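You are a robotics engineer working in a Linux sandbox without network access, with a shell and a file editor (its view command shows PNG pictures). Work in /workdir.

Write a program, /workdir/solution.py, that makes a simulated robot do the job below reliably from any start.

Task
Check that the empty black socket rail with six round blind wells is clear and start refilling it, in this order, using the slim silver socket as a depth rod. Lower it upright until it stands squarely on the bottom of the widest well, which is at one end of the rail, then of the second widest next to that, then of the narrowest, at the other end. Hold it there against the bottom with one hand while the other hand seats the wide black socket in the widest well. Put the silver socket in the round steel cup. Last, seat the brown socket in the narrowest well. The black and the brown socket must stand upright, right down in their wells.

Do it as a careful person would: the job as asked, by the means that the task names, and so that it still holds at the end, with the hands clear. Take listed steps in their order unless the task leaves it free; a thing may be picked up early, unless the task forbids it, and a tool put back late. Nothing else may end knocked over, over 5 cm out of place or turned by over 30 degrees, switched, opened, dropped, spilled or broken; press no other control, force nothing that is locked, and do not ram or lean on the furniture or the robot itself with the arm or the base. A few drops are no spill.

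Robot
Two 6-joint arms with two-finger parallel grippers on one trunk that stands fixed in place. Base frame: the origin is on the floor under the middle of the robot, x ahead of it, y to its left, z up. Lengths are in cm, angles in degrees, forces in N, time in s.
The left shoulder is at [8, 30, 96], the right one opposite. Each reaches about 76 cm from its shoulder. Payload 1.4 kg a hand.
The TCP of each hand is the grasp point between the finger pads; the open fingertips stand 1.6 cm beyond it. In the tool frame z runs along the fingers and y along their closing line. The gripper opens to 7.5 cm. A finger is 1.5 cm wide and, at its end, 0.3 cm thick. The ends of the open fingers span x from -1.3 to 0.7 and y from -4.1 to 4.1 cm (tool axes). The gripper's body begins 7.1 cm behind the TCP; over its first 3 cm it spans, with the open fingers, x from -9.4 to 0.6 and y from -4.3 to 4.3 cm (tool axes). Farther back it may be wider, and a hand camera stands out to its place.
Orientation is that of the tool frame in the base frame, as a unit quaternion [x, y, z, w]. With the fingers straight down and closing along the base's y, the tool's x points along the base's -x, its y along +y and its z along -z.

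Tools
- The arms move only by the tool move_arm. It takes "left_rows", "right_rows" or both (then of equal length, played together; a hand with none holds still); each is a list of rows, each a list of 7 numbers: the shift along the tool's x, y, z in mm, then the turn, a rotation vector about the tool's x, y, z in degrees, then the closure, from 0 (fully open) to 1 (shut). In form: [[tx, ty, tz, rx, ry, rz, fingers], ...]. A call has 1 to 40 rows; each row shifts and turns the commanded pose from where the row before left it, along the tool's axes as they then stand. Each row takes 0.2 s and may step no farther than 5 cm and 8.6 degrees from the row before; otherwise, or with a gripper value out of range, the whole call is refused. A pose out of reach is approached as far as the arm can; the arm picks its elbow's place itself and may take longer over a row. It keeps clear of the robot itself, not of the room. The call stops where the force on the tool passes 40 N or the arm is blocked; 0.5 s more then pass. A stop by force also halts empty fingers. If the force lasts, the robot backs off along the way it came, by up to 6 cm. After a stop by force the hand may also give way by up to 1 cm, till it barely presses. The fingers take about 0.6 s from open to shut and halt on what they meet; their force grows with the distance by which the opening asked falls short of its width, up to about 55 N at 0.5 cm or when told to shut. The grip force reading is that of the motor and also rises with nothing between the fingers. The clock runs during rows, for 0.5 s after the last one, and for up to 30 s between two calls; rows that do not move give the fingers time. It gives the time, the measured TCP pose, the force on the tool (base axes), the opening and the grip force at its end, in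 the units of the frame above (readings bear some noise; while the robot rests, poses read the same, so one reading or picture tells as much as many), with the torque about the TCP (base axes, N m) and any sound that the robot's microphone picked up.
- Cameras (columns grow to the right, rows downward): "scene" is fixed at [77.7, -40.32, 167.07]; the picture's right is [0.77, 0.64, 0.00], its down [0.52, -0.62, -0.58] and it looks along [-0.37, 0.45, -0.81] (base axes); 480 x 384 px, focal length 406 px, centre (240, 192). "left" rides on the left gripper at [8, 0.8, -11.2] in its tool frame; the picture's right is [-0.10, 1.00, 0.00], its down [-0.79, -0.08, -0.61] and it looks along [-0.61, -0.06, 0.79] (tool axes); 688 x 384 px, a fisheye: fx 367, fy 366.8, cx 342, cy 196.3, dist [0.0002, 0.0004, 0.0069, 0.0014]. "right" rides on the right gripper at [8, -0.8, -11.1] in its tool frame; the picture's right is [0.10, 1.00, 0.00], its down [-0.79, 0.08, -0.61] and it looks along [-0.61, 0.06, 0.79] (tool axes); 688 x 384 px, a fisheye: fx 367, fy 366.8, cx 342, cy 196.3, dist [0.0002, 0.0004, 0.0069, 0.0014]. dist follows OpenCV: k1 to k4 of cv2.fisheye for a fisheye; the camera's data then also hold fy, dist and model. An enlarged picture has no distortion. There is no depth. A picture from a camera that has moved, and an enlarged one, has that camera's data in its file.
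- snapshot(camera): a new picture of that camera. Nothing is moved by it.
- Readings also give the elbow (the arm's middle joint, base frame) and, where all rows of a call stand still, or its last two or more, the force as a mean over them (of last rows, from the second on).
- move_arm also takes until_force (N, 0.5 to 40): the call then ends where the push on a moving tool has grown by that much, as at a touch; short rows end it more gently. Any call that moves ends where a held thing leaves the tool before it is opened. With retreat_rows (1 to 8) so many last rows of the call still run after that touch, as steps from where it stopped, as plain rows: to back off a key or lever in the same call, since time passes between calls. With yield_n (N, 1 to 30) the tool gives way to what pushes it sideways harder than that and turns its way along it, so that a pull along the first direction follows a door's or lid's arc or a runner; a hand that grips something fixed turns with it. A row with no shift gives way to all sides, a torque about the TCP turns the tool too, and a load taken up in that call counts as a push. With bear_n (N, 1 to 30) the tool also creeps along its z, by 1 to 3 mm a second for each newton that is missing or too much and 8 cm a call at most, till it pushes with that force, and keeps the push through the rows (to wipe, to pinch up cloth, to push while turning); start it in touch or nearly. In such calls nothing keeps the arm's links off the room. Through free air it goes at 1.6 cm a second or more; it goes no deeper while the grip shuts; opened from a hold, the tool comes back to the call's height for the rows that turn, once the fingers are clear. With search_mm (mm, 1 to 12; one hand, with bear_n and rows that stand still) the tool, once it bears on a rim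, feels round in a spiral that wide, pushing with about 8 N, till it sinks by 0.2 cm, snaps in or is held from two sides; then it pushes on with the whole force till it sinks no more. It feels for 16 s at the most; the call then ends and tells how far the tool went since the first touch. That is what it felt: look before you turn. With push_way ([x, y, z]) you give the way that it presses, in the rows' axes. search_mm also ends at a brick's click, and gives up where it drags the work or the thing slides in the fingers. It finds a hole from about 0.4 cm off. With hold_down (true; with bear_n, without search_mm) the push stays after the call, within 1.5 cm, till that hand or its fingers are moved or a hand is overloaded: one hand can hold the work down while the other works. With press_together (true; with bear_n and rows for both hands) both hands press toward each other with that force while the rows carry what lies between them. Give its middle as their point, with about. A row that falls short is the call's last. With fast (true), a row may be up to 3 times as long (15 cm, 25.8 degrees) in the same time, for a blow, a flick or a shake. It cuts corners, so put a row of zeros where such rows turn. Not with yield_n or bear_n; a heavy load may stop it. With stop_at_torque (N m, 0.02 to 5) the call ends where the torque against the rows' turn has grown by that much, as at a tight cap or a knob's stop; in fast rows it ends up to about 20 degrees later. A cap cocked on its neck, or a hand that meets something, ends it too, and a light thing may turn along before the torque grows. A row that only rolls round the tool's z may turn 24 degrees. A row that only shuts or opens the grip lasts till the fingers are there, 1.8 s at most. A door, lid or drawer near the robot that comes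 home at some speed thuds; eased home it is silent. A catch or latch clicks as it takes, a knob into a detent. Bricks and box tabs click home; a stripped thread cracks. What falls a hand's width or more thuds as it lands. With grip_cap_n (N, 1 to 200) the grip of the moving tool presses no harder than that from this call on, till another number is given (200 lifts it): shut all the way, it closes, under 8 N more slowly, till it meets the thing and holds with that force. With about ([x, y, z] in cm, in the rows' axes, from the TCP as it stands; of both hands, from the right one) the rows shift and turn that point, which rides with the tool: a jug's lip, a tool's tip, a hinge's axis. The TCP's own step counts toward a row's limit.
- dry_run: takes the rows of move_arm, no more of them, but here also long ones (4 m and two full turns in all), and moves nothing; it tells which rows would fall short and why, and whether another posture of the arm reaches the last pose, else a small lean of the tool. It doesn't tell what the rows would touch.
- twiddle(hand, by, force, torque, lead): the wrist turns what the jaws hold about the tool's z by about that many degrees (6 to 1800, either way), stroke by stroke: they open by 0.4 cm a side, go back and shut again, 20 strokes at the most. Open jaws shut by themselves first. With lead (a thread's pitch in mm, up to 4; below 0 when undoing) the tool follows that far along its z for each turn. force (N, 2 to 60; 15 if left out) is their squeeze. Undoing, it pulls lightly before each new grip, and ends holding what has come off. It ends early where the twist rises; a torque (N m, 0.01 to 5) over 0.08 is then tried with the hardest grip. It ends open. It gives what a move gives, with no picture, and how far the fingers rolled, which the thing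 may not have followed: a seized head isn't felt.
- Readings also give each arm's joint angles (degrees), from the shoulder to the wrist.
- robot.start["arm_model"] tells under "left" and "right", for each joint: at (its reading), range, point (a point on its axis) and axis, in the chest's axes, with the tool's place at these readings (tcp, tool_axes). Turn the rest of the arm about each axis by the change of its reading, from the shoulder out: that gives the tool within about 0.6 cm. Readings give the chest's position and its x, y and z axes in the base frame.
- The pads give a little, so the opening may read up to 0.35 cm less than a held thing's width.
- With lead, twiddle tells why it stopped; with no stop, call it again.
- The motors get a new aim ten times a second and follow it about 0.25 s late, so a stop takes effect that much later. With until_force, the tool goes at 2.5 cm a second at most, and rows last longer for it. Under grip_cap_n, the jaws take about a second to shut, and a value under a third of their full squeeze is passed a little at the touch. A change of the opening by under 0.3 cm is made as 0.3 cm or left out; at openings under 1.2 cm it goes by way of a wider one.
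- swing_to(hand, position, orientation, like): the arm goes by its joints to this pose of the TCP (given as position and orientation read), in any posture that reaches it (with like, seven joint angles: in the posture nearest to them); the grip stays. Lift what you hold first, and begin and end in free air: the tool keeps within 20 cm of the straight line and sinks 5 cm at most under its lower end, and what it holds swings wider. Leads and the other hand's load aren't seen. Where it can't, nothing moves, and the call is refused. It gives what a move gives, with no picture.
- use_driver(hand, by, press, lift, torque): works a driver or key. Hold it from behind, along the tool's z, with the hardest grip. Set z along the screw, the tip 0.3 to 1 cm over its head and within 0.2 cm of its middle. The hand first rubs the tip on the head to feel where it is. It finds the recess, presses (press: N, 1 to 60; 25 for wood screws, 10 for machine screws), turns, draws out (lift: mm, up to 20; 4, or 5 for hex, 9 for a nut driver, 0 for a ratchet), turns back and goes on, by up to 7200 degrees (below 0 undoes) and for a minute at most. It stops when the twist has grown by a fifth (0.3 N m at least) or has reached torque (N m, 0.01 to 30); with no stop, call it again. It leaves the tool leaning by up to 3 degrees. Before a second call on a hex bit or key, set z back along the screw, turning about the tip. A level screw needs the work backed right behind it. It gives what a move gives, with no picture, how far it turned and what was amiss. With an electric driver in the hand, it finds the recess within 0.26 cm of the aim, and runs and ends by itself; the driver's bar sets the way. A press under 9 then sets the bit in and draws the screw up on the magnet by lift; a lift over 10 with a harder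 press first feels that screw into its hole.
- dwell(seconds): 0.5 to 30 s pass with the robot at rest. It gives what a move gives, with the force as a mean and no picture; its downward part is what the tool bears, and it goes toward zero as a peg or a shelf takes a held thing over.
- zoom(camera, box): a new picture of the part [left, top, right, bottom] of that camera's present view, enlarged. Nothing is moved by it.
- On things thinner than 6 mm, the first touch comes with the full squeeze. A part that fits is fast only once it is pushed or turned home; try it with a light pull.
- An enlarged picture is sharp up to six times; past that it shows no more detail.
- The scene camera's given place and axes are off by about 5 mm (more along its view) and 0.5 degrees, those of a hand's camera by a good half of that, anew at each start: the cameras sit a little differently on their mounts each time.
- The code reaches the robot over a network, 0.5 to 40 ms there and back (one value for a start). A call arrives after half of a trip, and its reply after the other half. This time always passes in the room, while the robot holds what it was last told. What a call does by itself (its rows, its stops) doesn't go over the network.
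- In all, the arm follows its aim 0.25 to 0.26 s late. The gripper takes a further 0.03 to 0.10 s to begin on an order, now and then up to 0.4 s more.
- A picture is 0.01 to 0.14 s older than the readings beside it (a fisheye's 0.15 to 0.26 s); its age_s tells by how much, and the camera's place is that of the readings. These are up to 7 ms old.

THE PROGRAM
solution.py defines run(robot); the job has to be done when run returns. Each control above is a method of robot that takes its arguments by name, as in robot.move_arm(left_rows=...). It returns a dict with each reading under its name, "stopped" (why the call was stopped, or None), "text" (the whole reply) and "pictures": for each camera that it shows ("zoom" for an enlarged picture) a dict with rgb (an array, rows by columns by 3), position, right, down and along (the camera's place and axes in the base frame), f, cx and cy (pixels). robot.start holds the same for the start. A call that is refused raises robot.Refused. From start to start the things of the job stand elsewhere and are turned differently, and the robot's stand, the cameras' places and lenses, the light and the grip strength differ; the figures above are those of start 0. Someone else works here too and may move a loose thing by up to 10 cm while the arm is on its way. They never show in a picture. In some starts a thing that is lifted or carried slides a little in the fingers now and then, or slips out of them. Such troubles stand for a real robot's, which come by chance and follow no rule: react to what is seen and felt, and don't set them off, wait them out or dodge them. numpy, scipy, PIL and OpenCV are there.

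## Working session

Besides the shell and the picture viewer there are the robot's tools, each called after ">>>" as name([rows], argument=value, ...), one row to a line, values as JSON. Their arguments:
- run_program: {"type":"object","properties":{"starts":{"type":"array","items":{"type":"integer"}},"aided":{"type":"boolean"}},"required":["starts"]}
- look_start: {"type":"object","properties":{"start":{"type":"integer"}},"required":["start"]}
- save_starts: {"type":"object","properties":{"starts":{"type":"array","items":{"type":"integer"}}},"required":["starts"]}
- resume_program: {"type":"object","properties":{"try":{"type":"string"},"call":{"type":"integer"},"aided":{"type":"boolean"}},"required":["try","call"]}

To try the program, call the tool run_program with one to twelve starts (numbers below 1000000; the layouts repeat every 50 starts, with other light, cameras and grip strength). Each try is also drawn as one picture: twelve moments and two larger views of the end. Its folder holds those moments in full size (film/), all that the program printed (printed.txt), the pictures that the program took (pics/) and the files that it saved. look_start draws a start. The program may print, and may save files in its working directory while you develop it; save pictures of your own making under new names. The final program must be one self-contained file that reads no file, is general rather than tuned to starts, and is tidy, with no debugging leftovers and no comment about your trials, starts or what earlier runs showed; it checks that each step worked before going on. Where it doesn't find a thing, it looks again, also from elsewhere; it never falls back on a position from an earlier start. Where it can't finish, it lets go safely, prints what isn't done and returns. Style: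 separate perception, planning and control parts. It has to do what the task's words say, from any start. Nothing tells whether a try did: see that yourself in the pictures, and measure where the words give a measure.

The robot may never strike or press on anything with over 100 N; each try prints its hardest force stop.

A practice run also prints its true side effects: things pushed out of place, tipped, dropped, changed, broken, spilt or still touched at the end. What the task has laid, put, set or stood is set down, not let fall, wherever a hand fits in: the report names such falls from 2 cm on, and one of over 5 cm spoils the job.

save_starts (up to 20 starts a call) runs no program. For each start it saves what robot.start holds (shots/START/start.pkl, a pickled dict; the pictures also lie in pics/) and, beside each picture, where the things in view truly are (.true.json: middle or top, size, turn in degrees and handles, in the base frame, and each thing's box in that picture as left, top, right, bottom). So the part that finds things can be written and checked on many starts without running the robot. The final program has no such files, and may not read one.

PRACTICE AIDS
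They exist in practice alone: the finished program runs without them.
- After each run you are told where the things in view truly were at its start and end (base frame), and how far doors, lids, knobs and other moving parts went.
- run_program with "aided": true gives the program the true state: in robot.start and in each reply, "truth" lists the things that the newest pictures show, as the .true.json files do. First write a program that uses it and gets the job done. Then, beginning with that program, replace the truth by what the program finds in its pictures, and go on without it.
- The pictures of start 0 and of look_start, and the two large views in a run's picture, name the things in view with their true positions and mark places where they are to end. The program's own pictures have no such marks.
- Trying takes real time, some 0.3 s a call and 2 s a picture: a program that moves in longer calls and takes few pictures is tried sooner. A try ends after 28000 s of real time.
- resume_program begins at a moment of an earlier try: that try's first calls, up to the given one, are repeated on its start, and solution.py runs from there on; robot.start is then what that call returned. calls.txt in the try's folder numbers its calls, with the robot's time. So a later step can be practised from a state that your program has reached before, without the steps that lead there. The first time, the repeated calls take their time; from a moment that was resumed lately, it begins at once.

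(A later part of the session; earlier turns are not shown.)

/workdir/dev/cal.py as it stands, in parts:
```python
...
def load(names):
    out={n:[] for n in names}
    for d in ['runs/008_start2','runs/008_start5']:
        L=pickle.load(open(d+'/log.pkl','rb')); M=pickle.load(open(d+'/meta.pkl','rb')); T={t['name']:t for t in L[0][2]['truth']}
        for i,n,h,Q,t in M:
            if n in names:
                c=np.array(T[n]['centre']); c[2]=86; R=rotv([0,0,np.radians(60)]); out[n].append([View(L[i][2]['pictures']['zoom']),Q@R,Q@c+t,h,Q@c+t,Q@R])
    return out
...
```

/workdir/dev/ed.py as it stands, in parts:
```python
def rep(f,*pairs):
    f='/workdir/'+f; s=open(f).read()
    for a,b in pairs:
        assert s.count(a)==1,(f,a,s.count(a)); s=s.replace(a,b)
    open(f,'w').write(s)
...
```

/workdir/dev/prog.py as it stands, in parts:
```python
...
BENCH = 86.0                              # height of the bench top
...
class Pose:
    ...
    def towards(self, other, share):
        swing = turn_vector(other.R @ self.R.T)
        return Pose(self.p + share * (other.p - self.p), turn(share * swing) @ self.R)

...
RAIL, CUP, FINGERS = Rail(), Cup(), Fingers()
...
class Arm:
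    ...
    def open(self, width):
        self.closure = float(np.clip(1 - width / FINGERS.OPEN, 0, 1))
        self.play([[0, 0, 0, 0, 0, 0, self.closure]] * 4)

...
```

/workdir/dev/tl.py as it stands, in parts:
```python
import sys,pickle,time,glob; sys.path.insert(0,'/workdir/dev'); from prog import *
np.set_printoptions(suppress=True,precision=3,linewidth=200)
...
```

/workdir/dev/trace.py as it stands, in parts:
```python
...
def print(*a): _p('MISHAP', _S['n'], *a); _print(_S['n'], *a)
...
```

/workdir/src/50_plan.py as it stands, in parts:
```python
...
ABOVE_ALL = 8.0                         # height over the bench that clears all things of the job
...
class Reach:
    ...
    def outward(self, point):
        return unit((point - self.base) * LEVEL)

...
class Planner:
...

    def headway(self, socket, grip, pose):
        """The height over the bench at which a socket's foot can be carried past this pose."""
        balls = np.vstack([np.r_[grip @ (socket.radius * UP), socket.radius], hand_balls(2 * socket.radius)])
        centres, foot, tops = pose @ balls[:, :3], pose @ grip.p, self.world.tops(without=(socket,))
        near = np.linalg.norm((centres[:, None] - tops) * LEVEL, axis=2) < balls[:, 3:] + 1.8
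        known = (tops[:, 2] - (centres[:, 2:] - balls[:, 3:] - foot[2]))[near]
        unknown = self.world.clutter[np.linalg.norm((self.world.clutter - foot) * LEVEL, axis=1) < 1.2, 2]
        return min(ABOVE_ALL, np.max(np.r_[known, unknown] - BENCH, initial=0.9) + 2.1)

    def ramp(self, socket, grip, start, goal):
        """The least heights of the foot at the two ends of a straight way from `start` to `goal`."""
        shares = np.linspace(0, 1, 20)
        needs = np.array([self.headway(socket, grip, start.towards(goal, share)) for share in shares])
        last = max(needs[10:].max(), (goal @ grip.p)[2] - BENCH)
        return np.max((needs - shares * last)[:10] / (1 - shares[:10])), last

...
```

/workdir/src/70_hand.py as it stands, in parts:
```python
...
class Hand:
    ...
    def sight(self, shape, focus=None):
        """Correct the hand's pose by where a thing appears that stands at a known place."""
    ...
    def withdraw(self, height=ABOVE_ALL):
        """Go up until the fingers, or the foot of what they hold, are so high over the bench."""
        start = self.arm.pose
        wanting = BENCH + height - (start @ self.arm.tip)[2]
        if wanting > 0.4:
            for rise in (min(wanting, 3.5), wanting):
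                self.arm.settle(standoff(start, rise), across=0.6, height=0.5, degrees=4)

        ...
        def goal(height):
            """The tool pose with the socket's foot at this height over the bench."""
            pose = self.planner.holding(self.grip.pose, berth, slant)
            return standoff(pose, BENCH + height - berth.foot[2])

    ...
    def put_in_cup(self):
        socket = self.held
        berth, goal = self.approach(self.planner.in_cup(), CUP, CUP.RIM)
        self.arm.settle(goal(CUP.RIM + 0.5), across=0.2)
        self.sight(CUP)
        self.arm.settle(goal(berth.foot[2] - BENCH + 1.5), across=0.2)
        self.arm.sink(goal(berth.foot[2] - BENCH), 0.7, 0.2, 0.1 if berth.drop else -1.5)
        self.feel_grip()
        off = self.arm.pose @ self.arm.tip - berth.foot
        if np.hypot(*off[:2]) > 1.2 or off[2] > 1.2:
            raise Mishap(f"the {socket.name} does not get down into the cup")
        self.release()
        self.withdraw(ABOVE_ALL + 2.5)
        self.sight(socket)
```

```bash
cd /workdir && for r in runs/029_*; do echo $r $(grep -E "END (sound|seat left)" $r/trace.txt | sed -E 's/.*silver \[([^]]*)\] ([0-9]+).*/\1 t\2 |/' ) $(grep -B1 "END put_in_cup" $r/trace.txt | head -1 | cut -c22-38); done; echo; grep -B9 -A8 "END put_in_cup" runs/029_start157/trace.txt | cut -c1-190; echo; sed -n '/END pick left/,/END sound left/p' runs/029_start165/trace.txt | head -24 | cut -c1-170; grep -A16 -m1 "END sound left" runs/029_start165/trace.txt | cut -c1-170
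```

```text
runs/029_start157 8.15 0.09 0.4 t0 | 4.35 -0.14 0.4 t0 | -8.24 -0.14 0.4 t0 | -8.24 -0.14 0.4 t0 | sc 0.33 sh 0.38 p
runs/029_start158 8.18 -0.36 0.4 t1 | 4.3 -0.06 0.4 t1 | -8.42 -0.01 0.4 t1 | -8.29 -0.05 0.4 t0 | sc 0.74 sh 0.26 p
runs/029_start165 7.99 -0.24 0.4 t0 | 4.37 -0.37 0.4 t0 | -8.42 -0.17 0.4 t1 | -8.37 -0.26 0.4 t1 | sc 0.93 sh 0.42 p
runs/029_start166 8.01 0.12 0.4 t0 | 4.2 0.12 0.4 t1 | -8.2 0. 0.4 t1 | -8.16 0.14 0.4 t1 | sc 0.96 sh 0.41 p
runs/029_start168 8.01 0.12 0.4 t1 | 4.25 0.03 0.4 t0 | -8.27 -0.27 0.4 t1 | -8.27 -0.27 0.4 t1 | sc 0.84 sh 0.42 p
runs/029_start169 8.06 0.04 0.4 t1 | 4.27 -0.19 0.4 t2 | -8.46 -0.15 0.4 t1 | -8.37 -0.25 0.4 t1 | sc 0.81 sh 0.42 p
runs/029_start170 8.2 -0. 0.4 t1 | 4.27 -0.19 0.4 t1 | -8.65 -0.03 0.4 t2 | -8.68 -0.16 0.4 t1 | sc 0.92 sh 0.41 p
runs/029_start171 8.03 -0.1 0.4 t0 | 4.35 -0.14 0.4 t0 | -8.42 -0.01 0.4 t1 | -8.32 -0.19 0.4 t1 | sc 0.95 sh 0.44 p
runs/029_start172 8.21 -0.22 0.4 t1 | 4.27 -0.19 0.4 t0 | -8.2 0. 0.4 t1 | -8.11 0.05 0.4 t1 | sc 0.91 sh 0.43 p
runs/029_start173 8.25 -0.09 0.4 t1 | 4.27 -0.19 0.4 t1 | -8.41 -0.24 0.4 t0 | -8.42 -0.16 0.4 t0 | sc 0.84 sh 0.41 p
runs/029_start174 8.06 0.04 0.4 t2 | 4.27 -0.19 0.4 t2 | -8.29 -0.05 0.4 t1 | -8.42 -0.01 0.4 t1 | sc 0.87 sh 0.43 p
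runs/029_start175 8.01 0.12 0.4 t1 | 4.29 0.17 0.4 t0 | -8.55 -0.2 0.4 t1 | -8.36 -0.32 0.4 t0 | sc 0.88 sh 0.41 p

234 END seat left t=283.6 black socket [66.9 12.  87.9] 0 rel [7.93 0.07 0.4 ] silver [-8.24 -0.14  0.4 ] 0 
  238 ramp [4.33 7.2 ]
  245 grip  r silver sc 0.87/0.87 mer 0.70/0.70 sh 0.80 w 1.35 foot [ 3.07 -0.03  3.86] d [-0.01 -0.    0.01] 0.1 lean 20.5 true 21 est-true [ 0.16  0.12 -0.27]
  246 sight r steel  sc 0.66 sh 1.00 ppc  28 tipz 93.81 d [-0.17 -0.57  0.43] [-0.4  0.1  0. ] err [-0.55 -0.8   0.89] [-1.  -1.8  0.3] 
  249 grip  r silver sc 0.85/0.85 mer 0.68/0.68 sh 0.80 w 1.35 foot [ 3.07 -0.03  3.86] d [ 0.  0. -0.] 0.0 lean 20.5 true 21 est-true [-0.17 -0.12  0.19]
  250 sight r steel  sc 0.67 sh 0.89 ppc  50 tipz 93.32 d [-0.06 -0.12 -0.15] [ 0.2 -0.5 -0. ] err [-0.61 -0.93  0.75] [-1.  -2.3  0.3] 
  252 sight r steel  sc 0.65 sh 0.90 ppc  45 tipz 91.00 d [-0.19 -0.01 -0.05] [-0.1  0.3  0. ] err [-0.79 -0.93  0.72] [-1.  -2.   0.3] 
  258 sink r 5 calls load [0. 0. 0.] miss [ 0.12 -0.07  0.19] 0.2
  263 sight r silver sc 0.33 sh 0.38 ppc 128 tipz 96.75 d [0. 0. 0.] [ 0. -0. -0.] err [-0.81 -0.93  0.69] [-1.  -2.   0.3] FAIL
263 END put_in_cup right t=323.3 silver socket [ 77.1 -18.6  88.9] 28 rel [-13.47 -24.06   0.4 ] silver [-13.47 -24.06   0.4 ] 28 EXC
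MISHAP 263 Mishap: the silver socket is not where it was.
  278 find socket rail (array([63.04,  4.75, 86.  ]), array([-0., -0.,  1.])) true [63.   5.1 87.1] 0 -120.0 sc 0.81 sh 1.00 next 0.60
  278 find steel cup (array([ 80.09, -18.71,  86.  ]), array([0., 0., 1.])) true [ 79.8 -18.2  88.5] 0 -178.0 sc 0.75 sh 1.00 next 0.22
  278 find brown socket (array([46.74, -9.44, 88.  ]), array([-0., -0.,  1.])) true [46.9 -8.8 88. ] 0 97.0 sc 0.53 sh 1.00 next 0.33
  278 find silver socket None true [ 77.1 -18.6  88.9] 28 61.0 sc 0.42 sh 1.00 next 0.46
  plan brown socket [46.74 -9.44 86.  ] cost 0.54 tilt 42 slant 0 bite 1.9
  280 sight r brown  sc 0.87 sh 1.00 ppc  39 tipz 98.63 d [-0.33  0.08 -0.02] [ 0.7 -0.8 -0. ] err [-0.53 -0.46  0.6 ] [-0.8 -2.2  0.3] 
  plan brown socket [46.74 -9.44 86.  ] cost 0.58 tilt 42 slant 0 bite 1.9

 39 END pick left t=45.5 silver socket [53.1 12.3 90.8] 0 rel [ 8.2  10.39  2.3 ] silver [ 8.2  10.39  2.3 ] 0 
   39 ramp [3.   4.43]
   43 grip  l silver sc 0.89/0.89 mer 0.63/0.65 sh 0.73 w 1.39 foot [2.19 0.03 3.7 ] d [ 0.03 -0.   -0.03] 0.3 lean 1.5 true 2 est-true [ 0.06 -0.18  0.05]
   44 sight l socket sc 0.91 sh 0.69 ppc  36 tipz 90.69 d [ 0.06  0.13 -0.06] [ 0.   0.1 -0.7] err [ 0.04  0.41 -0.68] [-0.6  2.3  1.5] 
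   45 grip  l silver sc 0.90/0.90 mer 0.65/0.65 sh 0.73 w 1.39 foot [2.19 0.02 3.7 ] d [ 0.   -0.01  0.  ] 0.0 lean 1.5 true 2 est-true [ 0.06 -0.04 -0.02]
   46 sight l socket sc 0.89 sh 0.59 ppc  49 tipz 90.67 d [-0.   -0.01 -0.01] [ 0.   0.1 -0. ] err [ 0.03  0.4  -0.7 ] [-0.6  2.3  1.5] 
   50 grip  l silver sc 0.77/0.79 mer 0.55/0.57 sh 0.73 w 1.39 foot [2.17 0.02 3.71] d [-0.02  0.    0.02] 0.3 lean 1.2 true 2 est-true [0.05 0.02 0.09]
   51 sight l socket sc 0.91 sh 0.59 ppc  43 tipz 88.73 d [ 0.    0.01 -0.06] [ 0.1  0.2 -0. ] err [ 0.03  0.41 -0.76] [-0.6  2.5  1.6] 
   54 sink l 3 calls load [0. 0. 0.] miss [ 0.04 -0.01 -1.11] 0.1
   68 sink l 14 calls load [-1.06  0.41 -2.02] miss [-0.35  0.17  0.14] 1.2
   70 grip  l silver sc 0.92/0.95 mer 0.28/0.29 sh 0.31 w 1.39 foot [2.19 0.01 3.71] d [ 0.02 -0.01 -0.01] 0.3 lean 0.3 true 0 est-true [ 0.01  0.02 -0.17]
   71 sight l socket sc 0.80 sh 0.57 ppc  43 tipz 86.39 d [-0.   -0.04  0.17] [0.1 0.1 0.1] err [ 0.05  0.36 -0.59] [-0.8  2.7  1.5] 
 72 END sound left t=79.3 silver socket [62.2  6.8 88.9] 0 rel [ 7.99 -0.24  0.4 ] silver [ 7.99 -0.24  0.4 ] 0 
210 END pick left t=239.2 black socket [43.5 16.  89.6] 0 rel [ 8.26 18.97  2.1 ] silver [-8.37 -0.26  0.4 ] 1 
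  212 grip  r silver sc 0.94/0.96 mer 0.28/0.30 sh 0.30 w 1.36 foot [ 2.14 -0.01  3.71] d [ 0.02 -0.   -0.02] 0.3 lean 0.7 true 1 est-true [ 0.14  0.   -0.06]
  213 sight r socket sc 0.76 sh 0.80 ppc  51 tipz 86.36 d [-0.02 -0.02  0.02] [ 0.   0.2 -0.1] err [ 0.32 -0.67 -0.9 ] [2.9 2.8 0.6] 
  213 ramp [3.   4.43]
  216 grip  l black  sc 0.73/0.73 mer 0.51/0.51 sh 0.70 w 3.07 foot [1.17 0.01 2.55] d [ 0. -0.  0.] 0.1 lean 1.4 true 1 est-true [-1.54  0.28  0.19]
  217 sight l socket sc 0.86 sh 0.63 ppc  37 tipz 91.18 d [ 1.27 -0.92 -0.2 ] [ 0.2  0.6 -4.8] err [ 1.43 -0.41 -0.71] [2.4 2.4 5.1] 
  220 grip  l black  sc 0.75/0.75 mer 0.52/0.52 sh 0.70 w 3.07 foot [1.16 0.01 2.55] d [-0. -0.  0.] 0.0 lean 0.5 true 1 est-true [0.07 0.07 0.1 ]
  221 sight l socket sc 0.88 sh 0.67 ppc  40 tipz 90.73 d [-0.03 -0.04 -0.07] [ 0.2 -0.1 -0.2] err [ 1.43 -0.32 -0.78] [2.4 2.4 5.3] 
  224 grip  l black  sc 0.67/0.68 mer 0.46/0.47 sh 0.70 w 3.07 foot [1.18 0.01 2.53] d [ 0.01  0.   -0.02] 0.0 lean 0.5 true 1 est-true [-0.01  0.21 -0.07]
  225 sight l socket sc 0.84 sh 0.56 ppc  44 tipz 89.30 d [-0.06 -0.16  0.07] [ 0.2  0.2 -0.2] err [ 1.37 -0.48 -0.71] [2.4 2.7 5.6] 
  229 grip  l black  sc 0.68/0.68 mer 0.47/0.48 sh 0.70 w 3.07 foot [1.18 0.01 2.52] d [ 0.01  0.   -0.01] 0.0 lean 0.3 true 1 est-true [-0.04  0.07  0.05]
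 72 END sound left t=79.3 silver socket [62.2  6.8 88.9] 0 rel [ 7.99 -0.24  0.4 ] silver [ 7.99 -0.24  0.4 ] 0 
   72 ramp [4.33 4.43]
   78 grip  l silver sc 0.92/0.92 mer 0.66/0.67 sh 0.73 w 1.39 foot [2.19 0.02 3.69] d [ 0.    0.   -0.02] 0.1 lean 1.1 true 1 est-true [ 0.05 -0.13  0.21]
   79 sight l socket sc 0.93 sh 0.87 ppc  29 tipz 90.17 d [ 0.01  0.12 -0.25] [-0.1 -0.2  0.1] err [ 0.07  0.47 -0.84] [-0.8  2.5  1.4] 
   80 grip  l silver sc 0.92/0.93 mer 0.67/0.67 sh 0.73 w 1.39 foot [2.19 0.01 3.7 ] d [-0.   -0.01  0.01] 0.0 lean 0.9 true 1 est-true [ 0.01 -0.02 -0.04]
   81 sight l socket sc 0.93 sh 0.78 ppc  36 tipz 90.17 d [-0.01 -0.01  0.01] [ 0.  0. -0.] err [ 0.06  0.47 -0.83] [-0.8  2.5  1.4] 
   84 grip  l silver sc 0.77/0.78 mer 0.56/0.57 sh 0.73 w 1.39 foot [2.17 0.01 3.71] d [-0.02  0.    0.01] 0.3 lean 0.7 true 1 est-true [ 0.08 -0.04 -0.08]
   85 sight l socket sc 0.90 sh 0.80 ppc  33 tipz 89.17 d [-0.01  0.01  0.05] [-0.   0.  -0.1] err [ 0.06  0.48 -0.78] [-0.7  2.5  1.5] 
   94 sink l 9 calls load [ 0.03  0.03 -0.24] miss [-0.09  0.08 -1.21] 0.3
  103 sink l 9 calls load [-1.59  0.67 -2.01] miss [-0.51  0.17  0.13] 1.4
  105 grip  l silver sc 0.94/0.97 mer 0.29/0.30 sh 0.31 w 1.39 foot [2.19 0.01 3.7 ] d [ 0.02 -0.   -0.01] 0.3 lean 0.2 true 0 est-true [ 0.02  0.07 -0.15]
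  106 sight l socket sc 0.78 sh 0.78 ppc  32 tipz 86.38 d [-0.01 -0.11  0.13] [ 0.2 -0.1  0. ] err [ 0.06  0.37 -0.65] [-0.9  2.5  1.6] 
107 END sound left t=115.7 silver socket [60.5  3.6 88.9] 0 rel [ 4.37 -0.37  0.4 ] silver [ 4.37 -0.37  0.4 ] 0 
  plan silver socket [53.04  6.27 86.  ] (inf, None)
  plan silver socket [50.04  6.27 86.  ] (inf, None)
  plan silver socket [53.04  9.27 86.  ] (inf, None)
  plan silver socket [50.04  3.27 86.  ] (inf, None)
```

```bash
cd /workdir && python3 - <<'E'
import pickle, numpy as np
np.set_printoptions(suppress=True,precision=2,linewidth=200)
T=pickle.load(open('runs/029_start165/trace.pkl','rb'))
last=None
for f in T['fits']:
    t=f['truth'].get('socket rail')
    if t and (t['centre'],t['yaw'])!=last: last=(t['centre'],t['yaw']); print(f['n'],last)
for n,name,kw,o in T['moves']:
    if 92<=n<=116:
        rows=np.array(kw.get('left_rows',[[0]*7]))
        print(n,name,rows[:,:6].sum(0),o['left_position'],o['left_ft_force'],o['left_joint angles'])
E
grep -A22 "^107 END" runs/029_start165/trace.txt | grep -v plan | cut -c1-170
```

```text
3 ([58.0, 0.0, 87.1], -120.0)
113 ([57.2, 0.5, 87.1], -115.0)
261 ([57.0, 0.2, 87.1], -115.0)
92 move_arm [ 2.6   0.2   2.36  0.01  0.01 -0.08] [59.29, 3.72, 92.98] [-2.9, 2.0, 0.6] [25.9, 47.0, 0.0, 57.3, 33.5, 89.1, 1.7]
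93 move_arm [ 2.15  0.54  2.76 -0.08 -0.04  0.03] [59.31, 3.73, 92.73] [0.3, -0.7, 1.3] [25.8, 47.1, 0.0, 57.9, 32.9, 89.1, 1.7]
94 move_arm [ 2.24  0.42  2.67 -0.13 -0.01  0.04] [59.42, 3.69, 92.62] [1.4, -0.9, 1.8] [25.8, 47.2, 0.0, 58.0, 32.4, 89.1, 1.7]
95 move_arm [ 2.96  0.31  2.01 -0.11  0.1   0.03] [59.27, 3.76, 91.96] [1.1, -0.8, 0.5] [25.8, 47.2, 0.0, 59.2, 31.6, 89.1, 1.7]
96 move_arm [ 1.93  0.3   2.98 -0.11 -0.1  -0.02] [59.4, 3.81, 91.74] [4.7, -1.2, 3.0] [25.9, 47.2, 0.0, 59.9, 30.6, 89.6, 1.7]
97 move_arm [ 2.56 -0.62  2.42  0.17  0.05 -0.02] [59.35, 3.79, 91.37] [0.4, 0.5, 0.4] [26.0, 47.3, 0.0, 60.6, 30.0, 89.7, 1.7]
98 move_arm [ 2.32 -0.29  2.65  0.16 -0.03 -0.  ] [59.46, 3.7, 91.34] [1.0, -0.1, 1.8] [25.9, 47.3, 0.0, 60.8, 29.3, 89.5, 1.8]
99 move_arm [3.81 0.1  1.16 0.05 0.53 0.03] [59.78, 3.58, 91.32] [2.5, -1.5, 2.2] [25.9, 47.3, 0.0, 61.4, 27.7, 89.4, 1.8]
100 move_arm [4.6  0.01 0.43 0.05 0.83 0.04] [59.76, 3.55, 91.31] [4.9, -2.0, 3.1] [25.9, 47.2, 0.0, 61.7, 27.5, 89.4, 1.7]
101 move_arm [ 4.58  0.12  0.51  0.04  0.87 -0.  ] [59.76, 3.58, 91.29] [4.7, -2.6, 3.1] [25.9, 47.1, 0.0, 61.9, 27.3, 89.3, 1.7]
102 move_arm [4.55 0.04 0.62 0.   0.85 0.01] [59.73, 3.57, 91.27] [1.0, -0.8, 1.4] [25.9, 47.1, 0.0, 61.9, 27.3, 89.4, 1.7]
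103 move_arm [4.49 0.11 0.74 0.   0.85 0.01] [59.75, 3.62, 91.26] [5.6, -3.5, 3.6] [25.8, 47.1, 0.0, 61.9, 27.3, 89.3, 1.7]
104 dwell [0 0 0 0 0 0] [59.74, 3.61, 91.26] [4.8, -2.8, 4.0] [25.8, 47.1, 0.0, 61.9, 27.3, 89.3, 1.7]
108 move_arm [-23.58  -0.06  -6.04  -0.3   -3.89  -0.1 ] [59.53, 3.69, 91.35] [-5.7, 3.0, -1.1] [25.9, 47.1, 0.0, 61.4, 28.5, 89.4, 1.9]
109 move_arm [-24.63  -0.85 -23.68   0.23  -0.56   0.24] [59.44, 3.71, 94.24] [-6.4, 4.0, -1.8] [25.8, 47.0, 0.0, 54.7, 35.7, 89.1, 1.6]
110 move_arm [-4.79  0.21 -0.63  0.01 -0.32 -0.  ] [59.8, 3.54, 94.91] [-1.0, 0.5, 0.7] [25.8, 48.0, 0.0, 51.8, 37.2, 89.2, 1.7]
111 move_arm [ 56.04  -8.3  -56.65   0.77  -0.65   0.61] [52.37, 6.54, 94.05] [4.9, -2.5, 1.2] [26.4, 27.6, 0.0, 86.6, 23.5, 89.1, 1.6]
112 move_arm [-8.16 -3.27 -8.03  0.27 -1.46  0.13] [52.31, 6.15, 95.17] [4.9, -1.5, -0.1] [26.8, 26.3, 0.0, 86.9, 22.8, 89.1, 1.6]
114 move_arm [15.44  1.55 14.2   0.02  0.19 -0.22] [52.23, 6.22, 93.89] [2.7, -1.7, 1.1] [26.8, 26.3, 0.0, 90.2, 19.1, 89.1, 1.6]
115 move_arm [ 4.15  0.67  4.01 -0.02  0.21 -0.03] [52.21, 6.23, 93.5] [2.2, 0.0, 1.3] [26.8, 26.3, 0.0, 91.2, 17.8, 89.1, 1.6]
107 END sound left t=115.7 silver socket [60.5  3.6 88.9] 0 rel [ 4.37 -0.37  0.4 ] silver [ 4.37 -0.37  0.4 ] 0 
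  107 ramp [4.33 4.33]
  113 grip  l silver sc 0.87/0.88 mer 0.63/0.63 sh 0.73 w 1.36 foot [2.19 0.02 3.69] d [-0.    0.01 -0.01] 0.0 lean 0.3 true 0 est-true [-1.11 -0.69  0.1 ]
  116 grip  l silver sc 0.76/0.78 mer 0.54/0.55 sh 0.71 w 1.36 foot [2.19 0.02 3.7 ] d [0.   0.   0.01] 0.2 lean 0.9 true 1 est-true [-1.12 -0.63  0.03]
  127 sink l 11 calls load [-0.35  0.23 -1.01] miss [-0.28  0.18  0.03] 0.9
  132 sight l silver sc 0.77 sh 1.00 ppc  70 tipz 92.52 d [-0.08  0.01 -0.09] [-0.5 -0.8  0. ] err [-0.01  0.37 -0.75] [-0.8  1.6  1.5] 
133 END stand left t=146.2 silver socket [53.1  6.  88.5] 0 rel [3.25 6.04 0.  ] silver [3.25 6.04 0.  ] 0 
  138 sight r silver sc 0.79 sh 1.00 ppc  40 tipz 98.04 d [ 0.33 -0.8  -1.04] [-4.   1.3 -0. ] err [ 0.33 -0.8  -1.04] [ 1.7  3.5 -1.7] 
  142 sight r silver sc 0.81 sh 1.00 ppc  94 tipz 94.48 d [ 0.14 -0.15 -0.12] [ 0.3 -0.4  0. ] err [ 0.45 -0.92 -1.19] [ 1.7  3.1 -1.8] 
  144 sight r silver sc 0.82 sh 1.00 ppc  92 tipz 92.87 d [ 0.03 -0.08  0.03] [ 0.1 -0.1  0. ] err [ 0.48 -1.   -1.16] [ 1.7  2.9 -1.7] 
  148 sight r silver sc 0.80 sh 1.00 ppc  83 tipz 90.08 d [-0.02  0.04  0.  ] [-0.3  0.4 -0. ] err [ 0.44 -0.96 -1.16] [ 1.7  3.5 -1.7] 
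  151 sight r silver sc 0.82 sh 1.00 ppc  91 tipz 89.41 d [-0.04  0.14 -0.04] [ 0.1  0.2 -0. ] err [ 0.4  -0.83 -1.19] [ 1.6  3.6 -1.6] 
  156 settle r 5 calls True [-0.02 -0.02  0.17] 0.4
  157 sight r silver sc 0.84 sh 1.00 ppc  88 tipz 89.28 d [-0.06  0.05 -0.08] [-0.1  0.1 -0. ] err [ 0.35 -0.77 -1.27] [ 1.6  3.7 -1.7] 
  161 grip  r silver sc 0.81/0.81 mer 0.58/0.58 sh 0.72 w 1.36 foot [ 2.1  -0.01  3.75] d [-0.04  0.07  0.04] 0.7 lean 0.5 true 0 est-true [-0.97  0.78  0.02]
```

```bash
cd /workdir && python3 - <<'E'
import pickle, numpy as np, glob
from scipy.spatial.transform import Rotation as Ro
np.set_printoptions(suppress=True,precision=2,linewidth=200)
D=[]
for run in sorted(glob.glob('runs/02[4-9]_*')):
    mv=pickle.load(open(run+'/trace.pkl','rb'))['moves']; prev=None
    for n,name,kw,o in mv:
        for side in ('left','right'):
            if prev and side+'_rows' in kw and not o['stopped']:
                rows=np.array(kw[side+'_rows']); R=Ro.from_quat(prev[side+'_orientation']).as_matrix(); p=np.zeros(3)
                for r in rows: p+=R@r[:3]/10; R=R@Ro.from_rotvec(np.radians(r[3:6])).as_matrix()
                a=np.array(prev[side+'_position']); d=np.array(o[side+'_position'])-a
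                out=a-[8,30 if side=='left' else -30,0]; out[2]=0; out/=np.linalg.norm(out)
                if rows[0,6]==1 and np.hypot(*p[:2])>2.5: D.append((p@out,np.hypot(*p[:2]),d[2]-p[2]))
        prev=o
D=np.array(D)
for lo,hi in ((-40,-10),(-10,-5),(-5,-2),(-2,0),(0,2),(2,5),(5,10),(10,40)):
    k=(D[:,0]>lo)&(D[:,0]<=hi)
    if k.any(): print(lo,hi,k.sum(),np.percentile(D[k,2],[0,5,50,95,100]))
# rail displacement by phase
import collections
for run in sorted(glob.glob('runs/02[4-9]_*')):
    T=pickle.load(open(run+'/trace.pkl','rb')); last=None
    ends=[(int(l.split()[0]),' '.join(l.split()[2:4])) for l in open(run+'/trace.txt') if ' END ' in l]
    for f in T['fits']:
        t=f['truth'].get('socket rail')
        if not t: continue
        cur=np.r_[t['centre'][:2],t['yaw']]
        if last is not None and (np.hypot(*(cur-last)[:2])>0.35 or abs(cur[2]-last[2])>2.5): print(run,f['n'],cur-last,[e for e in ends if e[0]<f['n']][-1:])
        last=cur
E
```

```text
-40 -10 63 [-1.72 -0.82  0.1   0.42  0.47]
-10 -5 43 [-1.23 -1.14  0.07  0.62  0.96]
-5 -2 24 [-1.51 -1.31 -0.09  1.12  1.47]
-2 0 86 [-1.96 -1.49 -0.32  1.34  2.28]
0 2 25 [-0.17  0.89  1.48  1.88  2.28]
2 5 52 [0.04 0.73 1.45 2.02 2.19]
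5 10 101 [0.64 1.17 1.51 1.89 2.29]
10 40 115 [0.85 1.3  1.66 1.99 2.57]
runs/025_start105 290 [-0.5  0.5 -4. ] [(287, 'pick right')]
runs/029_start165 113 [-0.8  0.5  5. ] [(107, 'sound left')]
runs/029_start165 261 [-0.2 -0.3  0. ] [(253, 'seat left')]
runs/029_start172 355 [-0.2  0.3 -2. ] [(315, 'pick right')]
```

```bash
cd /workdir && grep -B3 -A5 "^287 END" runs/025_start105/trace.txt | cut -c1-190; python3 - <<'E'
import pickle, numpy as np
np.set_printoptions(suppress=True,precision=2,linewidth=200)
T=pickle.load(open('runs/025_start105/trace.pkl','rb'))
for n,name,kw,o in T['moves']:
    if 283<=n<=292:
        rows=np.array(kw.get('right_rows',[[0]*7]))
        print(n,name,rows[:,:6].sum(0),o['right_position'],o['right_ft_force'],o['right_joint angles'])
print([f['truth']['socket rail']['centre'] for f in T['fits'] if 280<f['n']<295])
E
```

```text
  279 sight r brown  sc 0.59 sh 1.00 ppc  90 tipz 89.03 d [-0.02 -0.07  0.19] [ 0.3 -0.6  0. ] err [-0.98 -0.7  -0.36] [-1.7  0.1  0.4] 
  282 sight r brown  sc 0.60 sh 1.00 ppc  93 tipz 88.70 d [ 0.04 -0.23 -0.03] [ 0.2 -0.  -0. ] err [-0.95 -0.92 -0.35] [-1.9  0.1  0.5] 
  286 grip  r brown  sc 0.71/0.71 mer 0.50/0.52 sh 0.76 w 2.12 foot [ 1.53 -0.03  3.37] d [ 0.04 -0.24 -0.21] 2.0 lean 2.2 true 1 est-true [-0.14 -0.01  0.13]
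287 END pick right t=357.3 brown socket [ 60.1 -20.5  90.6] 1 rel [-16.57 -12.11   2.6 ] silver [ -8.84 -22.89   0.3 ] 0 
  287 ramp [3.   4.43]
  290 grip  r brown  sc 0.61/0.61 mer 0.46/0.46 sh 0.76 w 2.12 foot [ 1.55 -0.03  3.35] d [ 0.01  0.01 -0.02] 0.2 lean 0.4 true 3 est-true [-0.68  1.24  0.38]
  291 sight r socket sc 0.80 sh 0.73 ppc  27 tipz 89.80 d [ 1.12 -0.59 -0.37] [-1.7  1.3  4. ] err [ 0.43 -1.74 -0.67] [-2.9  1.9 -3.6] 
  293 grip  r brown  sc 0.64/0.64 mer 0.48/0.48 sh 0.76 w 2.09 foot [ 1.55 -0.03  3.35] d [ 0.01 -0.   -0.  ] 0.1 lean 0.1 true 1 est-true [-0.01  0.13 -0.01]
  294 sight r socket sc 0.78 sh 0.65 ppc  46 tipz 90.76 d [ 0.07 -0.11  0.08] [ 0.4  1.3 -0. ] err [ 0.42 -1.84 -0.64] [-3.6  3.  -3.2] 
283 move_arm [0. 0. 0. 0. 0. 0.] [59.99, -19.99, 90.19] [-2.0, -1.2, 0.2] [11.1, 48.0, 0.0, 56.6, 45.7, 92.3, 0.7]
284 move_arm [-10.76  -0.77 -19.18   0.     0.    -0.  ] [59.66, -20.03, 91.7] [-5.5, -1.3, -1.8] [11.2, 47.9, 0.0, 53.3, 49.8, 92.3, 0.7]
285 move_arm [-5.02 -0.27 -2.74 -0.02 -0.18  0.01] [60.12, -19.96, 92.76] [-7.8, -2.3, -2.1] [11.1, 48.8, 0.0, 49.3, 52.2, 92.3, 0.7]
288 move_arm [ 13.36 144.3  -31.76  -7.71   1.63 -13.35] [53.39, -6.97, 93.18] [-1.6, -1.4, -3.0] [26.5, 45.9, 0.0, 52.6, 55.5, 92.1, 1.1]
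289 move_arm [ -6.93   1.19 -10.59  -0.31  -1.56  -0.23] [53.45, -6.8, 94.17] [5.3, 1.6, 0.6] [26.7, 45.1, 0.0, 52.1, 55.6, 92.1, 1.0]
292 move_arm [ 2.5   9.74 -9.27  1.04 -2.17  4.01] [52.38, -6.14, 95.1] [6.4, 2.5, 0.3] [27.9, 40.0, 0.0, 59.3, 51.2, 93.4, 5.6]
[[57.9, -0.1, 87.1], [57.9, -0.1, 87.1], [57.4, 0.4, 87.1], [57.4, 0.4, 87.1], [57.4, 0.4, 87.1], [57.4, 0.4, 87.1]]
```

```bash
cd /workdir && python3 - <<'E'
import sys; sys.path.insert(0,'dev')
from ed import *
rep('src/50_plan.py',
('def headway(self, socket, grip, pose):','def headway(self, socket, grip, pose, sag=0.0):'),
('np.max(np.r_[known, unknown] - BENCH, initial=0.9) + 2.1)','np.max(np.r_[known + sag, unknown] - BENCH, initial=0.9) + 2.1)'),
('''        shares = np.linspace(0, 1, 20)
        needs = np.array([self.headway(socket, grip, start.towards(goal, share)) for share in shares])
''','''        shares = np.linspace(0, 1, 20)
        sag = 0.0 if (goal.p - start.p) @ self.reach.outward(start.p) > 2 else 0.8    # unless it stretches
        needs = np.array([self.headway(socket, grip, start.towards(goal, share), sag) for share in shares])
'''))
rep('src/70_hand.py',
('''        self.withdraw(ABOVE_ALL + 2.5)
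        self.sight(socket)
''','''        self.withdraw(ABOVE_ALL + 2.5)
        self.sight(CUP if berth.lean or berth.drop else socket)      # it may have tipped out of sight
'''))
E
sed -i 's/else 0.8    # unless it stretches/else 0.8/' src/50_plan.py
python3 - <<'E'
import sys; sys.path.insert(0,'/workdir/dev')
from ed import *
rep('src/50_plan.py',('''        """The least heights of the foot at the two ends of a straight way from `start` to `goal`."""
''','''        """The least heights of the foot at the two ends of a straight way from `start` to `goal`.

        The hand may sag on the way, unless the arm stretches.
        """
'''))
E
dev/build.sh; awk 'length>110{print FILENAME": "FNR": "length}' src/*.py; rm -rf /tmp/src_030; cp -r src /tmp/src_030
```

```text
1599 dev/prog.py
```

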